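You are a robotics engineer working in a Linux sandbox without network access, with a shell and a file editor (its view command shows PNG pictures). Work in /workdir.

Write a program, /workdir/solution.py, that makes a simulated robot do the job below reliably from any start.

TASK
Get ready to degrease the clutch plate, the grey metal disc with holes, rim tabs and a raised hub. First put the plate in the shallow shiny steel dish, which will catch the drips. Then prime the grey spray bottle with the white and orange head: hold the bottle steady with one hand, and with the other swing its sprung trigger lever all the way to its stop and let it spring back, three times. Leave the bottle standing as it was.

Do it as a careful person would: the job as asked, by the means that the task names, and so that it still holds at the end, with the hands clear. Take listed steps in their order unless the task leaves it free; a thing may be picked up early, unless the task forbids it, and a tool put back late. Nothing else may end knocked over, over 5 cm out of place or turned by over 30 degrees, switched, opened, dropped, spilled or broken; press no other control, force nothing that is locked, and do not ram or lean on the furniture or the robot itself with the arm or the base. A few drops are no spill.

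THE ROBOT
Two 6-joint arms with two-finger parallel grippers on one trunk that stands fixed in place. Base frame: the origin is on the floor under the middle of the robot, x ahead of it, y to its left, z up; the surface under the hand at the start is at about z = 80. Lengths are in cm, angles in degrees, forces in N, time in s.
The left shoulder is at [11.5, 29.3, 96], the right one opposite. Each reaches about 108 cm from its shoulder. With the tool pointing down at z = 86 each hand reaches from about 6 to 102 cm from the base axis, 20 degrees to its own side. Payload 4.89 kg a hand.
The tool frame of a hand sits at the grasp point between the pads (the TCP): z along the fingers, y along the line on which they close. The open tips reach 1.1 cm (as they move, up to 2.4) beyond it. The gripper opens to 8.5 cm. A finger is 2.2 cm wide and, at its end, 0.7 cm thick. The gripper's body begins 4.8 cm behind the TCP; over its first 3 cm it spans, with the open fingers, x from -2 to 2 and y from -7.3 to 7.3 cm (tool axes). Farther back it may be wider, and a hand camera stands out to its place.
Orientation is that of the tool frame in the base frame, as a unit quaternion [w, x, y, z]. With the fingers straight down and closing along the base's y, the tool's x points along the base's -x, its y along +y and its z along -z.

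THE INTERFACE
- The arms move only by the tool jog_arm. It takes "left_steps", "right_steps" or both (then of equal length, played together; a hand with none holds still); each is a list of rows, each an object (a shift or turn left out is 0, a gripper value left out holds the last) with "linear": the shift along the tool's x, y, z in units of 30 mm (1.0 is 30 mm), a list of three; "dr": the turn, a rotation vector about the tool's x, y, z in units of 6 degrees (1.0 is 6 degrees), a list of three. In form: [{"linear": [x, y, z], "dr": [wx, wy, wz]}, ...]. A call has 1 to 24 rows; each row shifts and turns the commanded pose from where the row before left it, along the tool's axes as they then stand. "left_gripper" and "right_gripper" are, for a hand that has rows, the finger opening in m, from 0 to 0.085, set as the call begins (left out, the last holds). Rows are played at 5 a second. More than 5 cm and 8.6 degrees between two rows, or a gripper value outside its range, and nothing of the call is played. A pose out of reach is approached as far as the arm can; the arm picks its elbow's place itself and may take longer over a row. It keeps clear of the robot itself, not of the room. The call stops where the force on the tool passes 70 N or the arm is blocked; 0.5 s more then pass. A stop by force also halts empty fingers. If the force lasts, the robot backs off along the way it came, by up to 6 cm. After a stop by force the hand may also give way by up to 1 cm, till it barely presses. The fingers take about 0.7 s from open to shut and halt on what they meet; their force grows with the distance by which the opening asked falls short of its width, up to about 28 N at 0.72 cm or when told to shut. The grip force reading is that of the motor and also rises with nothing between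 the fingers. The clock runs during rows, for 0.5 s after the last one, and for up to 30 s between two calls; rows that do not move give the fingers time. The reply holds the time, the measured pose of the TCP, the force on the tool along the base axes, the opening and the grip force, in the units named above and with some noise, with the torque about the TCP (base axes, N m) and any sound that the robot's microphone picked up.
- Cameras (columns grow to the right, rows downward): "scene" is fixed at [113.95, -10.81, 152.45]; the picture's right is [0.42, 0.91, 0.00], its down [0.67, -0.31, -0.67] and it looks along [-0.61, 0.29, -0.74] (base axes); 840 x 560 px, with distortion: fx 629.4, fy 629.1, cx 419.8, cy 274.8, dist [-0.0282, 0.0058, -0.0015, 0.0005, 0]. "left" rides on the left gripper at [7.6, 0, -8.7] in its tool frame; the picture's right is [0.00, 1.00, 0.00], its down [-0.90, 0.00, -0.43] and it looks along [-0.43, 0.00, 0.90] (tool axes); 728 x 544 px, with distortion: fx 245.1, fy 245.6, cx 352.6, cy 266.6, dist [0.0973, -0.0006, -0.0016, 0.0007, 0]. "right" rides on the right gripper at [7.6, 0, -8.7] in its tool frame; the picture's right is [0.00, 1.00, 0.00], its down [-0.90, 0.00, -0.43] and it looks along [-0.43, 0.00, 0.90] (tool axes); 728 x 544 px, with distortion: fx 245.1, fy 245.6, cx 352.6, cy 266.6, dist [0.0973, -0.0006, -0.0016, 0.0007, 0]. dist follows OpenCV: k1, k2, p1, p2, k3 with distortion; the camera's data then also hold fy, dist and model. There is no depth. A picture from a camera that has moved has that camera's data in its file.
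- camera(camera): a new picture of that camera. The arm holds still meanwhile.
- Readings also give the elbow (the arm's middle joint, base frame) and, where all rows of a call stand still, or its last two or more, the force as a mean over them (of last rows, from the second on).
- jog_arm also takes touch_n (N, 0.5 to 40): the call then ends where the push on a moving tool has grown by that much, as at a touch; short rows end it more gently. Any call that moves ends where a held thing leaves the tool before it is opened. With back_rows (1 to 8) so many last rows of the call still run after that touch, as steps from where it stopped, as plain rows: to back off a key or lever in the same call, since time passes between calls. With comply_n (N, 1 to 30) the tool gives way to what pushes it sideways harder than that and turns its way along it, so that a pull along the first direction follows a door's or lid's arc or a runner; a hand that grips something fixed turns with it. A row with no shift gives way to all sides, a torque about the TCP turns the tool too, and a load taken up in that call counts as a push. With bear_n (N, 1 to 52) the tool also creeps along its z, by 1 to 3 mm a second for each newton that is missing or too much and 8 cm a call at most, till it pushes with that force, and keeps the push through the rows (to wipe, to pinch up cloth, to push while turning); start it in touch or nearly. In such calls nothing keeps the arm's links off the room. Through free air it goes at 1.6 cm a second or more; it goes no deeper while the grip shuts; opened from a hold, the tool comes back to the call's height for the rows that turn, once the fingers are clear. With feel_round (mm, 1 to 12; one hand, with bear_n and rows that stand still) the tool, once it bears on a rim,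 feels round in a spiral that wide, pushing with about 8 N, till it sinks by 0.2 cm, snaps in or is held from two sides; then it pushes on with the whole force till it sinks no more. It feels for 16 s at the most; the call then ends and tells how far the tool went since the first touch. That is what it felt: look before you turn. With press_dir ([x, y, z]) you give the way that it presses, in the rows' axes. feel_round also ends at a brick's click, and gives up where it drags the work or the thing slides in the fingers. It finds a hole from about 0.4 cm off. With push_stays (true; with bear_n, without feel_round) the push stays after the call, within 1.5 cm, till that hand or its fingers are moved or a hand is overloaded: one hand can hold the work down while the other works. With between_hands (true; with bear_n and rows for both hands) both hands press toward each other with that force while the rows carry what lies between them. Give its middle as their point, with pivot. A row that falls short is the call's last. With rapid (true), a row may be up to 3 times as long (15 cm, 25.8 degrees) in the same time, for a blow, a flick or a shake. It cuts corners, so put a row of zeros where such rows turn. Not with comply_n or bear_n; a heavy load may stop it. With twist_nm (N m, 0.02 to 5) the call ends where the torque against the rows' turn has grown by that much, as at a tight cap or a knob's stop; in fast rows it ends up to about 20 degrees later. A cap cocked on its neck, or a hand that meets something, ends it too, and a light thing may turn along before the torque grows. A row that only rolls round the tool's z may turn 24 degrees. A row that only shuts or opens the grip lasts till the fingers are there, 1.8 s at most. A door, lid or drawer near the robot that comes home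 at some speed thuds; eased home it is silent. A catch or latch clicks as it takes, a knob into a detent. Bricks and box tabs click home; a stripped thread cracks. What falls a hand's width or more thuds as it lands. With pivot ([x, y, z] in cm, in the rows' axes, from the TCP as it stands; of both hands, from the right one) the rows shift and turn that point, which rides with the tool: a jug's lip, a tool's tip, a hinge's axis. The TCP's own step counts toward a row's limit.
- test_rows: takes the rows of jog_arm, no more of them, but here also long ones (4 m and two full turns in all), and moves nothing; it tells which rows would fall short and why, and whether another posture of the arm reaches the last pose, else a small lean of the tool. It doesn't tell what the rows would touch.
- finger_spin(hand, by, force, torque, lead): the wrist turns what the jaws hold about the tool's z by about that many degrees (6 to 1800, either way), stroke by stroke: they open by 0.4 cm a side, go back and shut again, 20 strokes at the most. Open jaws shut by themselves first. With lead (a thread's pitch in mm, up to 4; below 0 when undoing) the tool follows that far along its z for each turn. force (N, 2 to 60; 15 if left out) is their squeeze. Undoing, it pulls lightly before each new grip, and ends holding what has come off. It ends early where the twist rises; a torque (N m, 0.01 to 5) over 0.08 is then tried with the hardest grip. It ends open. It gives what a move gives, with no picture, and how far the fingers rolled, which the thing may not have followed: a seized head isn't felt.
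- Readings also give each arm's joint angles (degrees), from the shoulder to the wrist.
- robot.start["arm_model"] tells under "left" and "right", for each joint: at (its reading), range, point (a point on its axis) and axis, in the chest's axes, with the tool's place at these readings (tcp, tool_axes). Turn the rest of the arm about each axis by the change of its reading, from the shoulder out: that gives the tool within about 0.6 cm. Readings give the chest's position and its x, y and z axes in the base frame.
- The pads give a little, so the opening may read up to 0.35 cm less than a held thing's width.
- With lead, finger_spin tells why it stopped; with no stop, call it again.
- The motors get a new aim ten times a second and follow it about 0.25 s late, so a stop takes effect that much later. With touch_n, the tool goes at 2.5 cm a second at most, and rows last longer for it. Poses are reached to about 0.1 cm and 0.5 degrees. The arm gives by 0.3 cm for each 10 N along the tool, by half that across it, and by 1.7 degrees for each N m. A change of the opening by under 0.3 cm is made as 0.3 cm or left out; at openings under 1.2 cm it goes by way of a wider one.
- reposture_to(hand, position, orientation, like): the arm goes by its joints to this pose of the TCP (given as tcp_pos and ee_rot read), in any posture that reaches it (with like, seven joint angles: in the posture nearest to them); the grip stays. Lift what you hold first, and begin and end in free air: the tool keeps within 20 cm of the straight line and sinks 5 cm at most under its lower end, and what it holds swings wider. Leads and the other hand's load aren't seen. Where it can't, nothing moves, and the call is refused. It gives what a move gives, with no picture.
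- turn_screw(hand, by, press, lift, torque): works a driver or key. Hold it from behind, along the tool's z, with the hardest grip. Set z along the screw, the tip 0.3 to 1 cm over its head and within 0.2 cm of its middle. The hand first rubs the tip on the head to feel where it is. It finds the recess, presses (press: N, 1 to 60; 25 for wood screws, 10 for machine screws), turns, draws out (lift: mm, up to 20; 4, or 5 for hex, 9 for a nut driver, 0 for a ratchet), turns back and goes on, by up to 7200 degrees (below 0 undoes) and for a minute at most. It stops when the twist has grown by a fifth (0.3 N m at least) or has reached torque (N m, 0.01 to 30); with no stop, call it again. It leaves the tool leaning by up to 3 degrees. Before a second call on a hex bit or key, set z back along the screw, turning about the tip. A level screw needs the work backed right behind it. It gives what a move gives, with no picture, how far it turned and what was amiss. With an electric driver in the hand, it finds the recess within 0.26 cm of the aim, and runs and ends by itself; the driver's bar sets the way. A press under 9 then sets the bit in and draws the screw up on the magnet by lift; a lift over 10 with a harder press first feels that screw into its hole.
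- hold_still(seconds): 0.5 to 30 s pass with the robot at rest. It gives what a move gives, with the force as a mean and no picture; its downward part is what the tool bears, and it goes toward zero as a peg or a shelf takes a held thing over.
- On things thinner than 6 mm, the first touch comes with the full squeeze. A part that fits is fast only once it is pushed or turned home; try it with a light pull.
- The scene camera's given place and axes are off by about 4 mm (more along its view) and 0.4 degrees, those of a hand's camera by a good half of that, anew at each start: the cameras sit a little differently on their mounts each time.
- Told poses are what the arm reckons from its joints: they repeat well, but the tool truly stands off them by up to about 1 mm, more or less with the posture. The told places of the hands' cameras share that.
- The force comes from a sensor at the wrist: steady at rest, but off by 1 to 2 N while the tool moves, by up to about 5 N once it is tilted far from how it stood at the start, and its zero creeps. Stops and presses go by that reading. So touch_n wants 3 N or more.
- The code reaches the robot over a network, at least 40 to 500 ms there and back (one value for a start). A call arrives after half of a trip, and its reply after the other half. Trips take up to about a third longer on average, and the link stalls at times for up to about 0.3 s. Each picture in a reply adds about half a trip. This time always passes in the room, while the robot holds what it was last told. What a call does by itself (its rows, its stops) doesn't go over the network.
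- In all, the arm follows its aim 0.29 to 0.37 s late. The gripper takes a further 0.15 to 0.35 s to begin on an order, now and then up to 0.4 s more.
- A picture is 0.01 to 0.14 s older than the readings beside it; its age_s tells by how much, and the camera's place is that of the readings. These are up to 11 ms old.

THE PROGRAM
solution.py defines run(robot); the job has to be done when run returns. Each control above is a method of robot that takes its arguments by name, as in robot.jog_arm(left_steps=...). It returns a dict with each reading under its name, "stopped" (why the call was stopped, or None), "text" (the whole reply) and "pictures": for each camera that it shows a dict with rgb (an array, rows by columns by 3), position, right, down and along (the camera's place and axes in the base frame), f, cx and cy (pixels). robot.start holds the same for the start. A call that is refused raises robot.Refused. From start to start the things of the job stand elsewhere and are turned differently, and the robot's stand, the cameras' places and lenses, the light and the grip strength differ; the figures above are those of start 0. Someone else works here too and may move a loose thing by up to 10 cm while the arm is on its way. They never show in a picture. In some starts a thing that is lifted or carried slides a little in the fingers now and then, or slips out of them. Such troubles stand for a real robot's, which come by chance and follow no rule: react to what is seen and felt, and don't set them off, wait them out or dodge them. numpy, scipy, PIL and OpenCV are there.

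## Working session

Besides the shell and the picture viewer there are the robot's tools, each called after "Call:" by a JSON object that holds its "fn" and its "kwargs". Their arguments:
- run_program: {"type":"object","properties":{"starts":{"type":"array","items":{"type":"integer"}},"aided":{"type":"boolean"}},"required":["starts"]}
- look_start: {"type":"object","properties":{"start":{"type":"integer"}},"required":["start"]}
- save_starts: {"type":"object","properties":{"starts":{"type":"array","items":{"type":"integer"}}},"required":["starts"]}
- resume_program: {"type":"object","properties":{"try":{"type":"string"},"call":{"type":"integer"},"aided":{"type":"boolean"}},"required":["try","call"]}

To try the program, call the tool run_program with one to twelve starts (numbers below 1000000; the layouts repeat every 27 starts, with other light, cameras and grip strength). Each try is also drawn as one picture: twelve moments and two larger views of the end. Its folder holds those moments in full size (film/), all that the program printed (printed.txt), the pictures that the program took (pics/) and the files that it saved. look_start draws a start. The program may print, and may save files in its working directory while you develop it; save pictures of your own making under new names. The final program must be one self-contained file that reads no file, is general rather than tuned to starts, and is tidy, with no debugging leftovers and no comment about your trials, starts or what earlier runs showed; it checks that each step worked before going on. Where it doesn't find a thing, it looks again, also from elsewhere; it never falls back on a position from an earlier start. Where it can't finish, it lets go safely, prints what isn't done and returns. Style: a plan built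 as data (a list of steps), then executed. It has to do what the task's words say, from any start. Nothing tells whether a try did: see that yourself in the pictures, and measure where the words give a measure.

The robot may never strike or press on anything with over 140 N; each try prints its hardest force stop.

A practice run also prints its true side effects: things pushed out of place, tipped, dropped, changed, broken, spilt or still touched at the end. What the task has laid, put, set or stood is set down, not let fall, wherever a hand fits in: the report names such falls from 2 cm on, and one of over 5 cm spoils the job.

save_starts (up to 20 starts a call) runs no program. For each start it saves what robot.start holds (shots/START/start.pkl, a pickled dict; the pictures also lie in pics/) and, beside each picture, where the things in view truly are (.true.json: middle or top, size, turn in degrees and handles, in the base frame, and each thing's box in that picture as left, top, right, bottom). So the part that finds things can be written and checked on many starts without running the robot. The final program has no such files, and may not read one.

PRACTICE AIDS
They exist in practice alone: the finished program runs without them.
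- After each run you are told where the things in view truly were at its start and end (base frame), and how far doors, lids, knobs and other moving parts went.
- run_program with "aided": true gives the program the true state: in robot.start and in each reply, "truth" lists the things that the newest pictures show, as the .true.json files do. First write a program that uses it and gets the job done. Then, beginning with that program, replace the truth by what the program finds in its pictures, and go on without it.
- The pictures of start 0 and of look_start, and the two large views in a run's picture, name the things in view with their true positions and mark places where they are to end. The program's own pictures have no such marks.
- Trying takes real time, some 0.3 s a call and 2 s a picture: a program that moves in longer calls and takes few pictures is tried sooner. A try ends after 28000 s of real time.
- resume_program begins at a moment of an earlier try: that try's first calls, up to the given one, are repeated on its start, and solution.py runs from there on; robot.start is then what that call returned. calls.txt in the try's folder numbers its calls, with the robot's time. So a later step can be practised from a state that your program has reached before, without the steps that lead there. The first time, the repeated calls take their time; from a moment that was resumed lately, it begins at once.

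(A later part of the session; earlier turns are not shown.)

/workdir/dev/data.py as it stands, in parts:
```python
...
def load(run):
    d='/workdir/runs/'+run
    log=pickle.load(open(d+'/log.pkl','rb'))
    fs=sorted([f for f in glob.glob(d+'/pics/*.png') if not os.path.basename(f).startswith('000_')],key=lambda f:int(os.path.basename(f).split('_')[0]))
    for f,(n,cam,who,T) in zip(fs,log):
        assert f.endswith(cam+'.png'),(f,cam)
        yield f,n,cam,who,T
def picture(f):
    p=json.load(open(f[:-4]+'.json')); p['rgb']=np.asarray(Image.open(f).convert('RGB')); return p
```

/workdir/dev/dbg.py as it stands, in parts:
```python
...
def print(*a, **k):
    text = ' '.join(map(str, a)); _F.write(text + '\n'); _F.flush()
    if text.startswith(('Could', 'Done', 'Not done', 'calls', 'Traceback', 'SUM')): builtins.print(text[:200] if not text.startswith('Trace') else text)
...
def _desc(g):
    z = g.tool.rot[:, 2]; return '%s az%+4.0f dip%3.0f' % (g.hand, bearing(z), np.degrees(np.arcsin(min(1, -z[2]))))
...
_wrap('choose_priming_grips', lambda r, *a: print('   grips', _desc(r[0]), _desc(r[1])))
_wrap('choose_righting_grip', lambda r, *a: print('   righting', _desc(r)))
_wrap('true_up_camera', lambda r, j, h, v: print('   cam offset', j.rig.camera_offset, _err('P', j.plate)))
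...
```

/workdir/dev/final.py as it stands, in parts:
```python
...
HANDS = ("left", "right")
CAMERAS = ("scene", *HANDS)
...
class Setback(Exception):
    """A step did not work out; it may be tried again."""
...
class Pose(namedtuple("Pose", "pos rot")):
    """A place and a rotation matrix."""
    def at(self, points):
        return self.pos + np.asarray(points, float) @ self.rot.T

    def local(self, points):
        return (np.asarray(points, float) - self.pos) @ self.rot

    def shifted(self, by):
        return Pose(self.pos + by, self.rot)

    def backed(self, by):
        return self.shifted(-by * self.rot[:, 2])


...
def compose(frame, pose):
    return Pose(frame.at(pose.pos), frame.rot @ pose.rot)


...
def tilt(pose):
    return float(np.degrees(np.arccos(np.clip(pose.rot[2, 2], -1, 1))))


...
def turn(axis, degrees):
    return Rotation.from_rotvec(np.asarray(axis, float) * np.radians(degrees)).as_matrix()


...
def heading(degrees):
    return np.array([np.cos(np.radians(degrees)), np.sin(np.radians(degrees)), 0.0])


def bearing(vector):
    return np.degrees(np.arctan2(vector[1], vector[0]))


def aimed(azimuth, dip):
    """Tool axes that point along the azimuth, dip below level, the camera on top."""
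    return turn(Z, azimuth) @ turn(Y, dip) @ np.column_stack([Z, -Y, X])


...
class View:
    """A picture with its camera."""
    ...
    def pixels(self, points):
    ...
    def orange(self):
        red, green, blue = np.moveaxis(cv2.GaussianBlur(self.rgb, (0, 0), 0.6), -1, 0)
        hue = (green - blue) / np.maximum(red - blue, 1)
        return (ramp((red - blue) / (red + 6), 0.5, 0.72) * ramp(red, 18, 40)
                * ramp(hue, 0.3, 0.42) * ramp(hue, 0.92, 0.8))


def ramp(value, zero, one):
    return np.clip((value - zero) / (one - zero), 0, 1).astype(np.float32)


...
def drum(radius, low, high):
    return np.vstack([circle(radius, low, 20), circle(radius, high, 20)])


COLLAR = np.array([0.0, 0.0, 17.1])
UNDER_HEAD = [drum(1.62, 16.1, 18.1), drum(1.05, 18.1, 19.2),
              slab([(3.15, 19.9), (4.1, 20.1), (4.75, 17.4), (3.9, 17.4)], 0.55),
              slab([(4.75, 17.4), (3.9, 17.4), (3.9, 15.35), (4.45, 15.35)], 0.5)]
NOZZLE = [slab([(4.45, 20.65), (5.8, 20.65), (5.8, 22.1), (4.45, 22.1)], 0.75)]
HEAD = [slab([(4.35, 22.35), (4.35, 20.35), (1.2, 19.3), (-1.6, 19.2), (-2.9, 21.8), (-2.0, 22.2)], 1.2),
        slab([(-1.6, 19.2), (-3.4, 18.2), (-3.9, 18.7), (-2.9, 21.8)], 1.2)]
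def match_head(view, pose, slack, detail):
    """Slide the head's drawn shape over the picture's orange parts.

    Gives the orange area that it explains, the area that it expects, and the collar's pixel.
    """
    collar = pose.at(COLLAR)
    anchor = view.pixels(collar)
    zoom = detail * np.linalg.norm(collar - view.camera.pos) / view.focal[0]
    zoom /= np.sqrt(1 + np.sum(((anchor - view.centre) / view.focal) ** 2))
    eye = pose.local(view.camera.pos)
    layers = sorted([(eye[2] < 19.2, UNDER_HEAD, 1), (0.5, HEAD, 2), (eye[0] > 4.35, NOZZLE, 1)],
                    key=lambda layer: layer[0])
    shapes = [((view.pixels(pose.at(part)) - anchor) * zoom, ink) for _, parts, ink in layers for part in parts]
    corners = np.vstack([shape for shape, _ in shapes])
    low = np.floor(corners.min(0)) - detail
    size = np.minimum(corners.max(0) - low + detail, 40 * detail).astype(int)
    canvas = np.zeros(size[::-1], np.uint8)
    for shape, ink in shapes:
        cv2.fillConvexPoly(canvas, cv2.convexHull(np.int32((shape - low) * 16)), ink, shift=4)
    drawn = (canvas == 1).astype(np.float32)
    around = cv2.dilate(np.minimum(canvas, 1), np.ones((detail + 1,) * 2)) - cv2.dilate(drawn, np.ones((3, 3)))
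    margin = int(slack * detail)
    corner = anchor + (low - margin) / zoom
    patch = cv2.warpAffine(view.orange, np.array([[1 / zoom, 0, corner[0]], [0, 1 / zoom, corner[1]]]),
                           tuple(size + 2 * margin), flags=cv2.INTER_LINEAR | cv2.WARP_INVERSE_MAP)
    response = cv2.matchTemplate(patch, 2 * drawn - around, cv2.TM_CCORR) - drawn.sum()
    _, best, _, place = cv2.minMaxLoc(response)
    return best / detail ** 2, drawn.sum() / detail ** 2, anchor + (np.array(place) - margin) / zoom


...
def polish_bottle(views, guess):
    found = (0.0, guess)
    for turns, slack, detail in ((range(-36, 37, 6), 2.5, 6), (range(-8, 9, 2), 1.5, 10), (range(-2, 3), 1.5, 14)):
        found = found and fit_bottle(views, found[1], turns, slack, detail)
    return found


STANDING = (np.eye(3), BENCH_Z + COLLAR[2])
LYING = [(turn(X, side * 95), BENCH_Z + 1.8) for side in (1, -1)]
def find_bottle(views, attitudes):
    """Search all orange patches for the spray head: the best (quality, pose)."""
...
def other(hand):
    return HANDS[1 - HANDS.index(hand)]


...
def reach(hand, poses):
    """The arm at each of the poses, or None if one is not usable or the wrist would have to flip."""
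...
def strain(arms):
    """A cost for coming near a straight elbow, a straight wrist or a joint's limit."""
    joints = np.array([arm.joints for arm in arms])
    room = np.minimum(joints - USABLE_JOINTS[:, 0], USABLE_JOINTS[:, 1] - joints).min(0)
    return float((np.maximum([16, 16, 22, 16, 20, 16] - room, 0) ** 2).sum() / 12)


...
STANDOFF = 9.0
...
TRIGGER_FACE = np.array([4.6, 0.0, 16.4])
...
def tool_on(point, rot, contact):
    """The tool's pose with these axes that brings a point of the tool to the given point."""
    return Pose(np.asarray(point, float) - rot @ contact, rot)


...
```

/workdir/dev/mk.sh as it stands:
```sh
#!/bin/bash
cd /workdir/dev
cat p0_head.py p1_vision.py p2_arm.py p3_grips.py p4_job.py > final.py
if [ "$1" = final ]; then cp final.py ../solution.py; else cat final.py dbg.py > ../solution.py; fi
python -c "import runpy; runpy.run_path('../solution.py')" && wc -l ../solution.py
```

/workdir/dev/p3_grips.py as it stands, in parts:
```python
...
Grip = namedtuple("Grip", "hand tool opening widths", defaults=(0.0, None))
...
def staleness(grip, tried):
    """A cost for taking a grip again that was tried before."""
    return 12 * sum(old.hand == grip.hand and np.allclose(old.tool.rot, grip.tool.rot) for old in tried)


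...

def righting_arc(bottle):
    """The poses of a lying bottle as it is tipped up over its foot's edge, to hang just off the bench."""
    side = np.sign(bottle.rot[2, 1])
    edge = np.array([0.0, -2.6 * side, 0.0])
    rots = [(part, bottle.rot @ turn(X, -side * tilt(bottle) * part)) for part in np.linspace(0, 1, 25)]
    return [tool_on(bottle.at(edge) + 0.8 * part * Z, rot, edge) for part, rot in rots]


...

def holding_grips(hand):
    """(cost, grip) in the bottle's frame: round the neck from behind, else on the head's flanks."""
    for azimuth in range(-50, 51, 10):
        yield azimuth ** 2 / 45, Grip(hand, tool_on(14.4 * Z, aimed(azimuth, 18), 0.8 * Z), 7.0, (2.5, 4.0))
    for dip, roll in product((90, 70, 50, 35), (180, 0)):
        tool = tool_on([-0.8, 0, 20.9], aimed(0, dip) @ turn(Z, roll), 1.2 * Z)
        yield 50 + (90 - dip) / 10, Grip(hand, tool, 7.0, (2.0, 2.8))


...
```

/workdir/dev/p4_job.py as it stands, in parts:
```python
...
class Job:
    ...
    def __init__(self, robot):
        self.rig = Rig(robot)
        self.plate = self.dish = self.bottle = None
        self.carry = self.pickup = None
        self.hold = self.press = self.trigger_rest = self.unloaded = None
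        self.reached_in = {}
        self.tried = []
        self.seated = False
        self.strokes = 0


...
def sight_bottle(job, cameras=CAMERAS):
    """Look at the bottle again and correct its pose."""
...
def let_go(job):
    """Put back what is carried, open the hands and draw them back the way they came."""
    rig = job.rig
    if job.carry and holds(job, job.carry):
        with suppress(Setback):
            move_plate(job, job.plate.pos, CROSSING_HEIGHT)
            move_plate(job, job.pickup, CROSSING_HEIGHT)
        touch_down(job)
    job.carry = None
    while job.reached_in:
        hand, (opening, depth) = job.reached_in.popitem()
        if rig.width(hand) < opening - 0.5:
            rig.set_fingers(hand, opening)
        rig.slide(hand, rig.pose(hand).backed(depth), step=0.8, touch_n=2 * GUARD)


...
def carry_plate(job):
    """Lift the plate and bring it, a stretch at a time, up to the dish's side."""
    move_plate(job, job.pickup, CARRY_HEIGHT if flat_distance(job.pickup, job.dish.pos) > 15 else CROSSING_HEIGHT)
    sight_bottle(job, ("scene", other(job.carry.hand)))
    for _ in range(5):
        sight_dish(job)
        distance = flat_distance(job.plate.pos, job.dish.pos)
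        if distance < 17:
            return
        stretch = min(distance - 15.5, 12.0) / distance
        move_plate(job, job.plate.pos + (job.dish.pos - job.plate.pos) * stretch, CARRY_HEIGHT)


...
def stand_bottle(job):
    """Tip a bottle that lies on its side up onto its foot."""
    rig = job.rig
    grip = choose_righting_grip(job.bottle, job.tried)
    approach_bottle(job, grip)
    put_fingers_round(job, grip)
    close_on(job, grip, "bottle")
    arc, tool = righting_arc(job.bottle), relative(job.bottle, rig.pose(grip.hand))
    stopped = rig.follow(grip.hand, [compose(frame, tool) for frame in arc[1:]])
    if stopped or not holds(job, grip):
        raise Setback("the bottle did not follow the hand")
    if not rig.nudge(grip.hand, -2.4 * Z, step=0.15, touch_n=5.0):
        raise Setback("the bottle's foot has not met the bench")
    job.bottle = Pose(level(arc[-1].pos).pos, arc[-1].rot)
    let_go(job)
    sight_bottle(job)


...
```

```bash
cd /workdir/dev && cat > t_ov.py <<'EOF'
import sys
exec(open('final.py').read()); from data import *
from PIL import Image
def overlay(v,B,scale=8,half=30):
    c=v.pixels(B.at(COLLAR)); x0,y0=int(c[0]-half),int(c[1]-half)
    M=np.array([[scale,0,-(x0-0.5)*scale-0.5],[0,scale,-(y0-0.5)*scale-0.5]],float)
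    im=cv2.warpAffine(v.rgb,M,(2*half*scale,)*2,flags=cv2.INTER_CUBIC).clip(0,255).astype(np.uint8)
    og=cv2.warpAffine(np.dstack([v.orange*255]*3),M,(2*half*scale,)*2,flags=cv2.INTER_NEAREST).clip(0,255).astype(np.uint8)
    for parts,col in ((UNDER_HEAD,(0,255,0)),(NOZZLE,(0,255,255)),(HEAD,(80,80,255))):
        for p in parts:
            px=v.pixels(B.at(p))@M[:,:2].T+M[:,2]
            cv2.polylines(og,[cv2.convexHull(px.astype(np.int32))],True,col,1)
    return np.hstack([im,og])
if __name__=='__main__':
    run='/workdir/runs/'+sys.argv[1]+'/pics/'
    vs=[View(picture(glob.glob(run+'%03d_*.png'%int(n))[0]),i==0) for i,n in enumerate(sys.argv[2:])]
    q,B=find_bottle(vs,[STANDING,*LYING]); print(q,B.pos,B.at(COLLAR),B.rot)
    for v in vs: e,x,_=match_head(v,B,1.5,10); print(e,x,e/max(x,4))
    Image.fromarray(np.vstack([overlay(v,B,5 if v.fixed else 10,40 if v.fixed else 20) for v in vs])).save('/workdir/pics/ov.png')
EOF
python t_ov.py 012_start19 8 9 10
```

```text
1.2278003 [ 36.04036294 -16.61255076  83.2903632 ] [43.50798445 -1.30165769 81.8       ] [[-0.89879405  0.03820656  0.43670301]
 [ 0.43837115  0.07833506  0.89537386]
 [ 0.          0.9961947  -0.08715574]]
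12.2826416015625 16.16 0.7600644
10.5539501953125 20.96 0.5035282
-3.17615234375 24.09 -0.13184525
```

View /workdir/pics/ov.png

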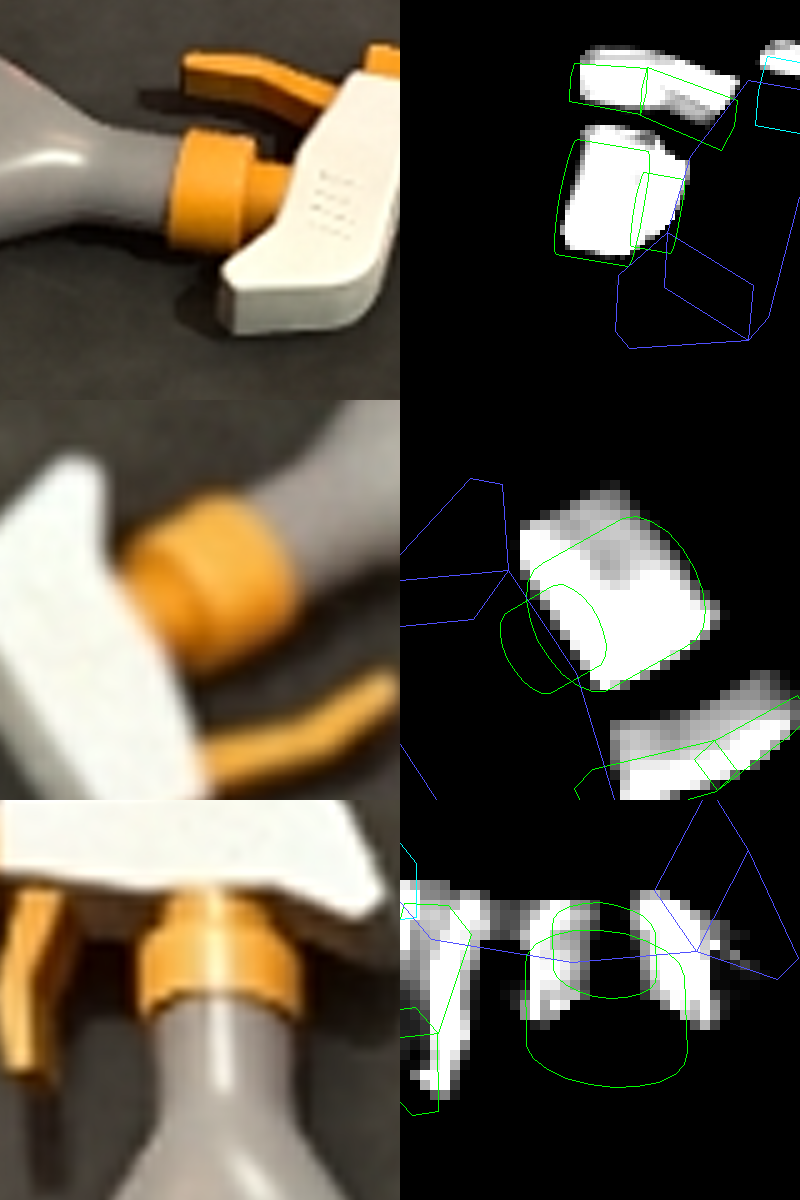

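```bash
cd /workdir/dev && cat > t_q.py <<'EOF'
# quality and error of the bottle fit on saved starts and logged runs
import sys,pickle
exec(open(sys.argv[1]).read()); from data import *
np.set_printoptions(precision=2,suppress=True,linewidth=200)
def true_bottle(t):
    if t['tilt']<20: return Pose(np.array(t['centre'][:2]+[80])-0.95*heading(t['yaw']+180),turn(Z,t['yaw']+180))
    rot=turn(Z,t['yaw']+180)@turn(X,95); p=np.array(t['centre'])-rot@[0.95,0,11.2]; p[2]=83.29
    return Pose(p,rot)
sets=[]
for run in sys.argv[2:]:
    cur=[];last=-5
    for f,n,cam,who,T in load(run):
        if 'sight_bottle' not in who and 'survey' not in who: continue
        if n!=last+1 or cam=='scene':
            cur=[]; sets.append((run,cur,T['B']))
        cur.append((f,cam)); last=n
E=[];Q=[]
for run,cur,t in sets:
    if t['tilt']>20 and len(Q) and Q[-1][0]==run and sum(q[0]==run for q in Q)>3: continue
    vs=[View(picture(f),c=='scene') for f,c in cur]; B=true_bottle(t)
    r=polish_bottle(vs,B.shifted(np.array([.5,-.4,0])))
    if not r: print(run,[os.path.basename(f) for f,c in cur],'none'); Q.append((run,0)); continue
    Q.append((run,r[0]))
    if t['tilt']<1:
        E.append([*(B.local(r[1].at(TRIGGER_FACE))-TRIGGER_FACE)[:2],*B.local(r[1].pos)[:2],bearing(B.rot.T@r[1].rot[:,0])])
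E=np.array(E); print('n',len(E),'mean',E.mean(0),'sd',E.std(0),'max',np.abs(E).max(0))
for run in sys.argv[2:]: print(run,np.array([q for r,q in Q if r==run]))
EOF
R="008_start0 009_start2 009_start3 009_start6 012_start1 012_start4 012_start5 012_start19"
python t_q.py final.py $R > o0.txt 2>&1 &
sed -e 's|ramp((red - blue) / (red + 6), 0.5, 0.72)|ramp((red - blue) / (np.minimum(red, 190) + 6), 0.5, 0.72)|' final.py > v1.py
python t_q.py v1.py $R > o1.txt 2>&1; wait; cat o0.txt o1.txt
```

```text
012_start19 ['027_scene.png', '028_right.png'] none
n 96 mean [0.07 0.07 0.08 0.04 0.35] sd [0.29 0.48 0.29 0.49 1.22] max [0.96 1.89 0.96 1.89 3.  ]
008_start0 [1.57 1.   1.02 1.02 1.02 1.03 1.   1.53 1.22 1.2  1.19 1.21 1.21 1.15 1.48]
009_start2 [1.51 1.51 0.72 0.72 0.73 0.72 0.73 1.35 1.48 1.49 1.48 1.49 1.49 1.46 1.46 1.5 ]
009_start3 [1.66 1.63 1.65 0.45 1.17 1.6  1.19 1.59 1.85 1.48 1.47 1.47 1.49 1.49 1.51 1.74]
009_start6 [1.22 1.31 1.2  0.85 0.81 0.78 0.8  1.08 1.53 1.08 0.91 0.92 0.9  0.81 0.87 1.34]
012_start1 [1.52 0.76 1.48 1.58 1.57 1.57 1.59 1.58 1.56 1.6  1.58 1.48]
012_start4 [2.2  2.18 0.57 2.03 2.32 2.31 2.33 2.34 2.38 2.35 2.2  1.7  2.2 ]
012_start5 [1.24 0.76 1.87 1.91 1.5  1.5  1.48 1.51 1.53 1.54 1.5  1.24]
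012_start19 [1.23 0.   1.21 1.19]
012_start19 ['027_scene.png', '028_right.png'] none
n 96 mean [0.06 0.08 0.06 0.06 0.28] sd [0.29 0.48 0.29 0.49 1.21] max [0.98 1.89 0.99 1.89 3.  ]
008_start0 [1.87 1.2  1.22 1.14 1.2  1.19 1.68 1.93 1.46 1.43 1.43 1.65 1.44 1.42 1.83]
009_start2 [1.56 1.54 0.75 0.75 0.75 0.75 0.75 1.44 1.53 1.56 1.55 1.53 1.54 1.52 1.51 1.55]
009_start3 [1.87 1.86 1.86 0.47 1.21 1.83 1.22 1.9  2.05 1.61 1.61 1.55 1.63 1.61 1.62 1.95]
009_start6 [1.39 1.45 1.26 0.94 0.9  0.87 0.89 1.08 1.54 1.09 0.92 0.93 0.91 0.81 0.98 1.41]
012_start1 [1.58 0.77 1.55 1.65 1.65 1.63 1.63 1.63 1.63 1.65 1.64 1.57]
012_start4 [2.34 2.31 0.65 2.15 2.46 2.46 2.35 2.36 2.43 2.37 2.25 1.72 2.32]
012_start5 [1.27 0.78 2.03 2.01 1.99 1.87 1.81 1.82 1.85 1.65 1.62 1.28]
012_start19 [1.39 0.   1.37 1.39]
```

```bash
cd /workdir/dev && R="008_start0 009_start2 009_start3 009_start6 012_start1 012_start4 012_start5 012_start19"
python - <<'EOF'
s=open('v1.py').read()
s=s.replace("NOZZLE = [","NECK = [drum(1.4, 14.5, 16.1)]\nNOZZLE = [")
s=s.replace("(eye[0] > 4.35, NOZZLE, 1)],","(eye[0] > 4.35, NOZZLE, 1), (2 if eye[2] < 16.1 else -1, NECK, 2)],")
open('v2.py','w').write(s)
open('v3.py','w').write(s.replace("np.minimum(red, 190)","np.minimum(red, 160)"))
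EOF
python t_q.py v2.py $R > o0.txt 2>&1 &
python t_q.py v3.py $R > o1.txt 2>&1; wait; cat o0.txt o1.txt
```

```text
n 96 mean [0.06 0.08 0.06 0.06 0.28] sd [0.29 0.48 0.29 0.49 1.21] max [0.98 1.89 0.99 1.89 3.  ]
008_start0 [1.87 1.2  1.22 1.14 1.2  1.19 1.68 1.93 1.46 1.43 1.43 1.65 1.44 1.42 1.83]
009_start2 [1.56 1.54 0.75 0.75 0.75 0.75 0.75 1.44 1.53 1.56 1.55 1.53 1.54 1.52 1.51 1.55]
009_start3 [1.87 1.86 1.86 0.47 1.21 1.83 1.22 1.9  2.05 1.61 1.61 1.55 1.63 1.61 1.62 1.95]
009_start6 [1.39 1.45 1.26 0.94 0.9  0.87 0.89 1.08 1.54 1.09 0.92 0.93 0.91 0.81 0.98 1.41]
012_start1 [1.58 0.77 1.55 1.65 1.65 1.63 1.63 1.63 1.63 1.65 1.64 1.57]
012_start4 [2.34 2.31 0.65 2.15 2.46 2.46 2.35 2.36 2.43 2.37 2.25 1.72 2.32]
012_start5 [1.27 0.78 2.03 2.01 1.99 1.87 1.81 1.82 1.85 1.65 1.62 1.28]
012_start19 [1.73 0.64 1.65 1.69]
n 96 mean [0.06 0.07 0.07 0.05 0.3 ] sd [0.28 0.42 0.28 0.42 1.13] max [0.99 1.87 0.99 1.87 3.  ]
008_start0 [2.07 1.33 1.33 1.28 1.32 1.33 1.95 2.12 1.55 1.54 1.54 1.79 1.54 1.51 2.06]
009_start2 [1.85 1.83 0.8  0.89 0.8  0.8  0.8  1.75 1.83 1.62 1.6  1.6  1.61 1.58 1.58 1.86]
009_start3 [2.   1.97 2.01 0.49 1.22 2.   1.22 2.02 2.12 1.64 1.64 1.62 1.65 1.65 1.65 2.04]
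009_start6 [1.43 1.48 1.26 0.95 0.94 0.92 0.94 1.08 1.57 1.11 0.97 0.96 0.93 0.83 1.03 1.45]
012_start1 [1.6  0.98 1.58 1.66 1.67 1.67 1.65 1.67 1.66 1.67 1.65 1.6 ]
012_start4 [2.39 2.38 0.67 2.17 2.48 2.53 2.36 2.37 2.39 2.37 2.28 1.72 2.36]
012_start5 [1.3  0.8  2.09 2.07 2.16 1.93 1.91 1.9  1.92 1.69 1.66 1.32]
012_start19 [1.96 0.64 1.91 1.93]
```

```bash
cd /workdir/dev && python - <<'EOF'
s=open('p1_vision.py').read()
s=s.replace("ramp((red - blue) / (red + 6), 0.5, 0.72) * ramp(red, 18, 40)","ramp((red - blue) / (np.minimum(red, 160) + 6), 0.5, 0.72) * ramp(red, 18, 40)")
s=s.replace("NOZZLE = [","NECK = [drum(1.4, 14.5, 16.1)]\nNOZZLE = [")
s=s.replace("""    layers = sorted([(eye[2] < 19.2, UNDER_HEAD, 1), (0.5, HEAD, 2), (eye[0] > 4.35, NOZZLE, 1)],
                    key=lambda layer: layer[0])""","""    layers = sorted([(2 if eye[2] < 16.1 else -1, NECK, 2), (eye[2] < 19.2, UNDER_HEAD, 1),
                     (0.5, HEAD, 2), (eye[0] > 4.35, NOZZLE, 1)], key=lambda layer: layer[0])""")
open('p1_vision.py','w').write(s)
s=open('p4_job.py').read()
s=s.replace("""    sight_bottle(job, ("scene", other(job.carry.hand)))
""","""    with suppress(Setback):
        sight_bottle(job, ("scene", other(job.carry.hand)))
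""")
s=s.replace("self.hold = self.press = self.trigger_rest = self.unloaded = None","self.hold = self.press = self.unloaded = None")
open('p4_job.py','w').write(s)
EOF
./mk.sh; rm -f v1.py v2.py v3.py
cat > t_vis.py <<'EOF'
import sys,pickle,json,glob
exec(open('final.py').read())
np.set_printoptions(precision=2,suppress=True,linewidth=200)
for n in sys.argv[1:]:
    st=pickle.load(open(f'/workdir/shots/{n}/start.pkl','rb'))
    T={t['name']:t for f in glob.glob(f'/workdir/shots/{n}/pics/*.true.json') for t in json.load(open(f))['things']}
    t=T['degreaser spray']
    vs=[View(st['pictures'][c],c=='scene') for c in CAMERAS]
    q,b=find_bottle(vs,[STANDING,*LYING])
    if b is None: print(n,'none'); continue
    print(n,'q%.2f'%q,b.at([0.95,0,11.2])[:2]-t['centre'][:2],'%.0f'%((bearing(b.rot[:,0])-t['yaw'])%360-180),'%.0f/%.0f'%(tilt(b),t['tilt']))
EOF
python t_vis.py $(seq 0 21) 46 > o0.txt 2>&1 &
python t_vis.py $(seq 22 42) 73 100 127 > o1.txt 2>&1; wait; paste o0.txt o1.txt
```

```text
1262 ../solution.py
0 q0.71 [ 1.26 -0.42] 2 0/0	22 q0.76 [-1.11 -1.28] -1 0/0
1 q1.49 [-0.02  0.17] 1 0/0	23 q0.86 [-0.98 -0.21] 0 0/0
2 q0.81 [-1.   -1.84] -0 0/0	24 q0.81 [-0.46  0.26] -2 0/0
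3 q0.75 [-0.52  0.12] -1 0/0	25 q1.58 [ 0.18 -0.1 ] 0 0/0
4 q0.90 [-0.26 -1.34] 1 0/0	26 q0.78 [-0.7  -0.68] 5 0/0
5 q1.14 [-0.04 -0.03] 1 0/0	27 q0.73 [-0.17  0.11] 0 0/0
6 q0.34 [23.51 57.91] 100 0/0	28 q0.75 [-0.38 -0.99] 0 0/0
7 q0.81 [-0.85 -0.3 ] -0 0/0	29 q0.76 [-1.33 -0.93] 4 0/0
8 q0.78 [ 0.17 -0.54] -2 0/0	30 q0.83 [-0.15 -0.33] 1 0/0
9 q0.72 [0.09 0.78] 0 0/0	31 q1.42 [-0.09  0.23] -0 0/0
10 q0.84 [-1.1  -1.03] -1 0/0	32 q1.28 [-0.11  0.39] 0 0/0
11 q0.81 [ 0.1  -0.46] 1 0/0	33 q0.50 [-0.17 -0.82] -2 0/0
12 q0.80 [-0.38  0.21] -1 0/0	34 q0.79 [1.39 1.03] -2 0/0
13 q0.70 [-1.17 -1.77] -1 0/0	35 q0.78 [0.18 0.39] -1 0/0
14 q0.82 [1.02 1.26] 2 0/0	36 q0.65 [-0.33  0.5 ] -8 0/0
15 q1.68 [-0.09 -0.07] -1 0/0	37 q0.86 [0.46 0.01] -1 0/0
16 q0.87 [-0.48  0.27] -1 0/0	38 q0.76 [0.76 0.41] 0 0/0
17 q1.37 [ 0.12 -0.02] -1 0/0	39 q0.84 [-1.12  0.62] 1 0/0
18 q1.37 [ 0.18 -0.03] -1 0/0	40 q1.33 [ 0.03 -0.06] 1 0/0
19 q1.41 [-0.16  0.47] 0 95/95	41 q1.27 [ 0.1  -0.08] 0 0/0
20 q1.35 [0.02 0.03] 0 0/0	42 q0.79 [-0.48 -1.22] 0 0/0
21 q0.82 [-0.28  0.63] -3 0/0	73 q1.99 [0.1  0.08] 0 95/95
46 q0.26 [34.34 58.07] 97 0/95	100 q0.82 [-1.37  0.38] 1 95/95
	127 q1.16 [ 0.14 -0.14] 0 95/95
```

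Call:
{"fn": "run_program", "kwargs": {"starts": [19], "aided": true}}

```text
start 19: the program ran to its end; ended at 178 s after 81 calls; force stops 0; side effects: none; picture: runs/013_start19/film.png
truly, at the start (base frame, cm): clutch plate middle [68.0, -0.6, 81.7], turned 115.0 degrees; bolt dish middle [63.7, 24.8, 82.1], turned 42.0 degrees; degreaser spray middle [40.5, -5.9, 82.3], turned -25.0 degrees; degreaser spray trigger middle [40.6, 1.5, 81.7], turned to -0.0 degrees (shut 0.0, open 20.0); charging cable middle [58.4, 58.8, 81.9]; taped parcel middle [67.4, 59.4, 82.5], turned -90.0 degrees
truly, at the end (base frame, cm): clutch plate middle [63.7, 24.8, 83.6], turned 115.0 degrees; bolt dish middle [63.7, 24.8, 82.1], turned 42.0 degrees; degreaser spray middle [40.5, -5.9, 82.3], turned -25.0 degrees; degreaser spray trigger middle [40.6, 1.5, 81.7], turned to -0.0 degrees (shut 0.0, open 20.0)
truly, parts that move: degreaser spray trigger turns from 0 (shut) to 20 (open) degrees: -0 at the start, -0 to -0 on the way, -0 at the end
Could not stand the bottle up: no hand can stand the bottle up.
Could not stand the bottle up: no hand can stand the bottle up.
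Could not stand the bottle up: no hand can stand the bottle up.
Could not stand the bottle up: no hand can stand the bottle up.
Could not stand the bottle up: no hand can stand the bottle up.
Could not stand the bottle up: no hand can stand the bottle up.
Could not stand the bottle up: no hand can stand the bottle up.
Could not stand the bottle up: no hand can stand the bottle up.
Could not stand the bottle up: no hand can stand the bottle up.
Could not stand the bottle up: no hand can stand the bottle up.
Could not stand the bottle up: no hand can stand the bottle up.
Not done: stand the bottle up; clear the way to the bottle; hold the bottle steady; feel for the trigger; work the trigger, stroke 1; work the trigger, stroke 2; work the trigger, stroke 3; let go of 
SUM travel [] angles [] ['left az+150 dip 90']
calls 81 cpu 86
```

```bash
cd /workdir/dev && python - <<'EOF'
import json,glob
for n in list(range(27))+[46,73,100,127]:
    T={t['name']:t for f in glob.glob(f'/workdir/shots/{n}/pics/*.true.json') for t in json.load(open(f))['things']}
    b=T['degreaser spray']
    print(n,'B',b['centre'],b['yaw'],b['tilt'],'P',T.get('clutch plate',{}).get('centre'),'D',T.get('bolt dish',{}).get('centre'),[k for k in T if k not in('clutch plate','bolt dish','degreaser spray','degreaser spray trigger')])
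EOF
cat t_plan.py
```

```text
0 B [48.4, 7.1, 91.2] -133.0 0 P [83.9, 15.3, 81.7] D [63.1, 22.5, 82.1] ['charging cable', 'taped parcel', 'large USB plug', 'small USB plug']
1 B [46.7, -19.7, 91.2] -89.0 0 P [97.1, 16.7, 81.7] D [69.7, 3.5, 82.1] ['charging cable', 'taped parcel', 'large USB plug']
2 B [43.1, -9.4, 91.2] -52.0 0 P [98.6, 10.8, 81.7] D [73.4, 34.9, 82.1] ['charging cable', 'taped parcel', 'large USB plug']
3 B [46.7, 13.8, 91.2] -31.0 0 P [78.5, 2.8, 81.7] D [82.4, 24.0, 82.1] ['charging cable', 'taped parcel', 'large USB plug', 'small USB plug', 'toothbrush']
4 B [47.2, -2.8, 91.2] 132.0 0 P [74.6, -2.0, 81.7] D [65.8, 28.7, 82.1] ['charging cable', 'taped parcel', 'toothbrush', 'fan cowl', 'small USB plug', 'long spanner']
5 B [57.1, -20.9, 91.2] 169.0 0 P [83.6, 23.6, 81.7] D [63.3, 9.8, 82.1] ['charging cable', 'taped parcel', 'toothbrush', 'large USB plug']
6 B [46.3, -27.2, 91.2] 37.0 0 P [67.5, -8.3, 81.7] D [61.2, 20.6, 82.1] ['fan cowl', 'charging cable', 'taped parcel', 'toothbrush', 'oil seal box', 'paper sheet']
7 B [40.8, -12.5, 91.2] -30.0 0 P [88.0, 14.0, 81.7] D [64.2, -3.8, 82.1] ['fan cowl', 'oil seal box', 'charging cable', 'paper sheet', 'taped parcel', '35 mm case bolt', '40 mm case bolt', '45 mm case bolt', 'toothbrush', '30 mm case bolt']
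8 B [38.1, -16.1, 91.2] -65.0 0 P [65.3, 1.3, 81.7] D [72.0, 26.6, 82.1] ['charging cable', 'taped parcel', 'toothbrush']
9 B [37.8, -23.0, 91.2] -53.0 0 P [80.3, 18.7, 81.7] D [58.7, 2.8, 82.1] ['charging cable', 'taped parcel', 'toothbrush']
10 B [53.8, 15.0, 91.2] 146.0 0 P [82.1, 9.7, 81.7] D [82.3, 30.5, 82.1] ['charging cable', 'toothbrush', 'taped parcel', 'fan cowl']
11 B [29.7, -5.9, 91.2] -49.0 0 P [80.9, 25.7, 81.7] D [61.1, -6.6, 82.1] ['toothbrush', 'fan cowl', 'charging cable']
12 B [49.0, 11.7, 91.2] -112.0 0 P [93.4, 22.3, 81.7] D [68.6, 12.3, 82.1] ['charging cable', 'taped parcel', 'large USB plug', 'toothbrush']
13 B [49.9, -23.9, 91.2] -31.0 0 P [92.9, 22.7, 81.7] D [74.0, 24.3, 82.1] ['charging cable', 'toothbrush', 'taped parcel', 'fan cowl', 'large USB plug', 'small USB plug']
14 B [44.1, -8.6, 91.2] 163.0 0 P [94.1, 9.0, 81.7] D [61.7, 18.3, 82.1] ['charging cable', 'taped parcel', 'toothbrush', 'fan cowl', 'large USB plug']
15 B [50.9, -25.5, 91.2] -40.0 0 P [88.8, 19.3, 81.7] D [70.0, 30.3, 82.1] ['charging cable', 'taped parcel']
16 B [47.3, -14.9, 91.2] -42.0 0 P [68.8, 8.5, 81.7] D [70.9, 33.8, 82.1] ['charging cable', 'taped parcel', 'toothbrush', 'large USB plug']
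17 B [49.1, -2.6, 91.2] 139.0 0 P [74.3, -3.8, 81.7] D [82.3, 27.8, 82.1] ['charging cable', 'taped parcel', 'toothbrush', 'large USB plug']
18 B [44.7, -17.0, 91.2] 167.0 0 P [94.1, 12.5, 81.7] D [68.8, 2.1, 82.1] ['charging cable', 'taped parcel', 'large USB plug', 'toothbrush', 'small USB plug']
19 B [40.5, -5.9, 82.3] -25.0 95 P [68.0, -0.6, 81.7] D [63.7, 24.8, 82.1] ['charging cable', 'taped parcel']
20 B [56.9, -35.5, 91.2] 161.0 0 P [87.7, 10.5, 81.7] D [61.2, 3.4, 82.1] ['fan cowl', 'oil seal box', 'paper sheet', 'charging cable', '35 mm case bolt', 'toothbrush', '40 mm case bolt']
21 B [46.4, -5.0, 91.2] -57.0 0 P [79.1, 28.4, 81.7] D [59.3, 31.8, 82.1] ['charging cable', 'taped parcel', 'toothbrush', 'small USB plug', 'large USB plug', 'long spanner']
22 B [44.5, -20.3, 91.2] -44.0 0 P [94.8, 9.5, 81.7] D [71.5, 32.1, 82.1] ['charging cable', 'taped parcel', 'small USB plug', 'toothbrush', 'long spanner', 'large USB plug']
23 B [52.6, 3.6, 91.2] -58.0 0 P [73.1, -5.6, 81.7] D [82.4, 11.0, 82.1] ['charging cable', 'taped parcel']
24 B [44.2, -22.9, 91.2] -51.0 0 P [82.2, 20.6, 81.7] D [62.6, 26.2, 82.1] ['charging cable', 'taped parcel', 'toothbrush']
25 B [36.5, -21.7, 91.2] -72.0 0 P [86.6, 26.0, 81.7] D [60.0, 24.7, 82.1] ['charging cable', 'taped parcel']
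26 B [36.9, 3.6, 91.2] -122.0 0 P [84.0, 24.2, 81.7] D [62.0, 7.9, 82.1] ['charging cable', 'taped parcel', 'toothbrush', 'small USB plug', 'large USB plug', 'long spanner']
46 B [40.5, -5.9, 82.3] -25.0 95 P [68.0, -0.6, 81.7] D [63.7, 24.8, 82.1] ['fan cowl', 'oil seal box', 'paper sheet', '35 mm case bolt', '40 mm case bolt', '45 mm case bolt', '30 mm case bolt', 'toothbrush', 'charging cable', 'taped parcel']
73 B [40.5, -5.9, 82.3] -25.0 95 P [68.0, -0.6, 81.7] D [63.7, 24.8, 82.1] ['charging cable', 'toothbrush', 'taped parcel']
100 B [40.5, -5.9, 82.3] -25.0 95 P [68.0, -0.6, 81.7] D [63.7, 24.8, 82.1] ['fan cowl', 'toothbrush', 'charging cable', 'taped parcel', 'oil seal box', 'paper sheet', '35 mm case bolt', '40 mm case bolt', '45 mm case bolt', '30 mm case bolt']
127 B [40.5, -5.9, 82.3] -25.0 95 P [68.0, -0.6, 81.7] D [63.7, 24.8, 82.1] ['charging cable', 'taped parcel', 'toothbrush']
import os,json,pickle,time,sys
exec(open('p0_head.py').read()+open('p1_vision.py').read()+open('p2_arm.py').read()+open('p3_grips.py').read())
np.set_printoptions(precision=0,suppress=True,linewidth=170)
def desc(g):
    z=g.tool.rot[:,2]; return '%s az%+4.0f dip%3.0f'%(g.hand[0],bearing(z),np.degrees(np.arcsin(min(1,-z[2]))))
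if __name__=='__main__':
  for k in range(4): a=reach('left',[lookout('left',k)]); print(a and a[0].joints, a and gap(body(a[0]),body(reach('right',[lookout('right',k)])[0])))
  for s in range(27):
    T={}
    for c in ['scene','left','right']:
        for t in json.load(open(f'../shots/{s}/pics/000_{c}.true.json'))['things']: T.setdefault(t['name'],t)
    b=T['degreaser spray']; B=Pose(np.array(b['centre'][:2]+[80])-0.95*heading(b['yaw']+180),turn(Z,b['yaw']+180))
    P,D=(Pose(np.array(T[n]['centre'][:2]+[80]),np.eye(3)) for n in('clutch plate','bolt dish'))
    t0=time.time(); g=choose_plate_grip(P,D,B,[]); t1=time.time()
    ok=any(routes(g.hand,lookout(g.hand,0),compose(P,g.tool).backed(STANDOFF),reach(other(g.hand),[lookout(other(g.hand),0)])[0],B))
    try:
        h,p=choose_priming_grips(B,[]); o=desc(h)+' q5 %3.0f '%joints_for(h.hand,compose(B,h.tool))[4]+desc(p._replace(tool=Pose(p.tool.pos,turn(Z,180)@p.tool.rot)))+' q5 %3.0f'%joints_for(p.hand,compose(B,p.tool))[4]
    except Setback as e: o=str(e)
    print(s,desc(g),'cam%+4.0f'%bearing(g.tool.rot[:,0]),ok,'|',B.pos[:2],(b['yaw']+360)%360-180,o,'%.1f %.1f'%(t1-t0,time.time()-t1))
```

```bash
cd /workdir/dev && cat > t_r.py <<'EOF'
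exec(open('final.py').read())
np.set_printoptions(precision=0,suppress=True,linewidth=170)
rot=turn(Z,155)@turn(X,95)
def arc(bottle,slide,spin=0):
    side = np.sign(bottle.rot[2, 1])
    edge = np.array([0.0, -2.6 * side, 0.0]); along=heading(bearing(bottle.rot[:,2]))
    return [tool_on(bottle.at(edge) + 0.8 * part * Z+slide*(1-np.cos(part*np.pi/2))*along, turn(Z,spin*part)@bottle.rot @ turn(X, -side * tilt(bottle) * part), edge) for part in np.linspace(0, 1, 25)]
for d in [(0,0),(8,0),(-8,0),(0,8),(0,-8)]:
  B=Pose(np.array([36.2+d[0],-16.6+d[1],83.29]),rot)
  for slide in (0,7,14):
    out=[]
    for hand,dip,roll in product(HANDS,(15,25,35,45,55),(0,180)):
        axes = aimed(-90 * np.sign(B.rot[2, 1]), dip) @ turn(Z, roll)
        tool=tool_on(13.4 * Z, axes, 1.3 * Z)
        tools=[compose(f,tool) for f in arc(B,slide)]
        arms=reach(hand,[tools[0].backed(STANDOFF), *tools, tools[-1].backed(STANDOFF)])
        if arms: out.append('%s%d/%d:%.0f'%(hand[0],dip,roll,strain(arms)))
    print(d,slide,arc(B,slide)[-1].pos,out)
EOF
python t_r.py
```

```text
(0, 0) 0 [ 35. -19.  81.] []
(0, 0) 7 [ 38. -13.  81.] []
(0, 0) 14 [41. -6. 81.] ['l15/180:4', 'l25/180:0', 'l35/180:0', 'r35/180:25']
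(8, 0) 0 [ 43. -19.  81.] ['r25/0:39', 'r25/180:39', 'r35/180:23']
(8, 0) 7 [ 46. -13.  81.] ['l35/180:18', 'r25/0:26', 'r25/180:26', 'r35/180:12']
(8, 0) 14 [49. -6. 81.] ['l15/180:16', 'l25/180:0', 'l35/180:0', 'r15/0:51', 'r15/180:51', 'r25/0:21', 'r25/180:21', 'r35/180:6']
(-8, 0) 0 [ 27. -19.  81.] []
(-8, 0) 7 [ 30. -13.  81.] []
(-8, 0) 14 [33. -6. 81.] ['l35/180:0']
(0, 8) 0 [ 35. -11.  81.] []
(0, 8) 7 [38. -5. 81.] ['l25/180:0', 'l35/180:0', 'r35/180:33']
(0, 8) 14 [41.  2. 81.] ['l15/180:3', 'l25/180:0', 'l35/180:0', 'r25/0:37', 'r25/180:34', 'r35/180:14']
(0, -8) 0 [ 35. -27.  81.] []
(0, -8) 7 [ 38. -21.  81.] []
(0, -8) 14 [ 41. -14.  81.] ['l35/180:28', 'r35/180:31']
```

```bash
cd /workdir/dev && python - <<'EOF'
s=open('p3_grips.py').read()
a=s.index("def righting_arc"); b=s.index("def holding_grips")
s=s[:a]+'''def righting_arc(bottle, draw):
    """The poses of a lying bottle as it is tipped up and its foot, just off the bench, is drawn under it."""
    side = np.sign(bottle.rot[2, 1])
    edge, along = np.array([0.0, -2.6 * side, 0.0]), heading(bearing(bottle.rot[:, 2]))
    return [tool_on(bottle.at(edge) + 0.8 * part * Z + draw * (1 - np.cos(part * np.pi / 2)) * along,
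                    bottle.rot @ turn(X, -side * tilt(bottle) * part), edge) for part in np.linspace(0, 1, 25)]


def choose_righting_grip(bottle, tried):
    """A grip on a lying bottle's shoulder, in its frame, and how far to draw the foot: best to where its middle lies."""
    options = []
    for hand, dip, roll, draw in product(HANDS, (25, 15, 35), (0, 180), (14, 10, 18, 22)):
        axes = aimed(-90 * np.sign(bottle.rot[2, 1]), dip) @ turn(Z, roll)
        grip = Grip(hand, tool_on(13.4 * Z, axes, 1.3 * Z), 7.0, (2.6, 5.2))
        tools = [compose(frame, grip.tool) for frame in righting_arc(bottle, draw)]
        arms = reach(hand, [tools[0].backed(STANDOFF), *tools, tools[-1].backed(STANDOFF)])
        if arms:
            cost = strain(arms) + abs(dip - 25) / 2 + roll / 20 + (draw - 14) ** 2
            options.append((cost + staleness(grip, tried), grip, draw))
    if not options:
        raise Setback("no hand can stand the bottle up")
    return min(options, key=lambda option: option[0])[1:]


'''+s[b:]
open('p3_grips.py','w').write(s)
s=open('p4_job.py').read()
s=s.replace("    grip = choose_righting_grip(job.bottle, job.tried)","    grip, draw = choose_righting_grip(job.bottle, job.tried)")
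s=s.replace("righting_arc(job.bottle), rel","righting_arc(job.bottle, draw), rel")
open('p4_job.py','w').write(s)
s=open('dbg.py').read()
s=s.replace("print('   righting', _desc(r))","print('   righting', _desc(r[0]), r[1])")
open('dbg.py','w').write(s)
EOF
./mk.sh; grep -n "==" ../runs/013_start19/log.txt | head -12; sed -n '60,75p' ../runs/013_start19/calls.txt | cut -c1-120
```

```text
1263 ../solution.py
5:== raise the hands #0 t0
6:== find the plate, the dish and the bottle #5 t11
8:== grip the plate by its hub #8 t11
16:== carry the plate to the dish #19 t42
28:== set the plate down in the dish #29 t53
55:== take the hand away from the dish #48 t94
56:== stand the bottle up #51 t102
59:== raise the hands #51 t102
60:== find the plate, the dish and the bottle #51 t102
62:== take the hand away from the dish #54 t102
63:== stand the bottle up #54 t102
66:== raise the hands #54 t102
60 120.5 s camera
61 127.5 s camera
62 128.0 s camera
63 128.5 s camera
64 135.9 s camera
65 136.4 s camera
66 136.9 s camera
67 144.4 s camera
68 145.0 s camera
69 145.5 s camera
70 152.8 s camera
71 153.3 s camera
72 153.7 s camera
73 161.3 s camera
74 161.8 s camera
75 162.3 s camera
```

Call:
{"fn": "resume_program", "kwargs": {"try": "013_start19", "call": 51, "aided": true}}

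```text
start 19: the program ran to its end; ended at 294 s after 128 calls; force stops 0; side effects: spray was pushed out of place; picture: runs/014_start19/film.png
truly, at the start (base frame, cm): clutch plate middle [68.0, -0.6, 81.7], turned 115.0 degrees; bolt dish middle [63.7, 24.8, 82.1], turned 42.0 degrees; degreaser spray middle [40.5, -5.9, 82.3], turned -25.0 degrees; degreaser spray trigger middle [40.6, 1.5, 81.7], turned to -0.0 degrees (shut 0.0, open 20.0); charging cable middle [58.4, 58.8, 81.9]; taped parcel middle [67.4, 59.4, 82.5], turned -90.0 degrees
truly, at the end (base frame, cm): clutch plate middle [63.7, 24.9, 83.6], turned 115.0 degrees; bolt dish middle [63.7, 24.9, 82.1], turned 42.0 degrees; degreaser spray middle [39.4, -7.2, 91.2], turned -26.0 degrees; degreaser spray trigger middle [36.7, -5.9, 98.0], turned to -0.0 degrees (shut 0.0, open 20.0)
truly, parts that move: degreaser spray trigger turns from 0 (shut) to 20 (open) degrees: -0 at the start, -0 to -0 on the way, -0 at the end
Could not stand the bottle up: the bottle is not where it was.
Could not stand the bottle up: the bottle is not where it was.
Could not clear the way to the bottle: a hand has no free way up.
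Could not raise the hands: a hand has no free way up.
Could not raise the hands: a hand has no free way up.
Could not raise the hands: a hand has no free way up.
Could not raise the hands: a hand has no free way up.
Could not raise the hands: a hand has no free way up.
Could not raise the hands: a hand has no free way up.
Could not raise the hands: a hand has no free way up.
Could not raise the hands: a hand has no free way up.
Not done: raise the hands; find the plate, the dish and the bottle; take the hand away from the dish; clear the way to the bottle; hold the bottle steady; feel for the trigger; work the trigger, strok
SUM travel [] angles [] ['left az+180 dip 90', 'left az -90 dip 25', 'left az -90 dip 35', 'left az -90 dip 15']
calls 128 cpu 58
```

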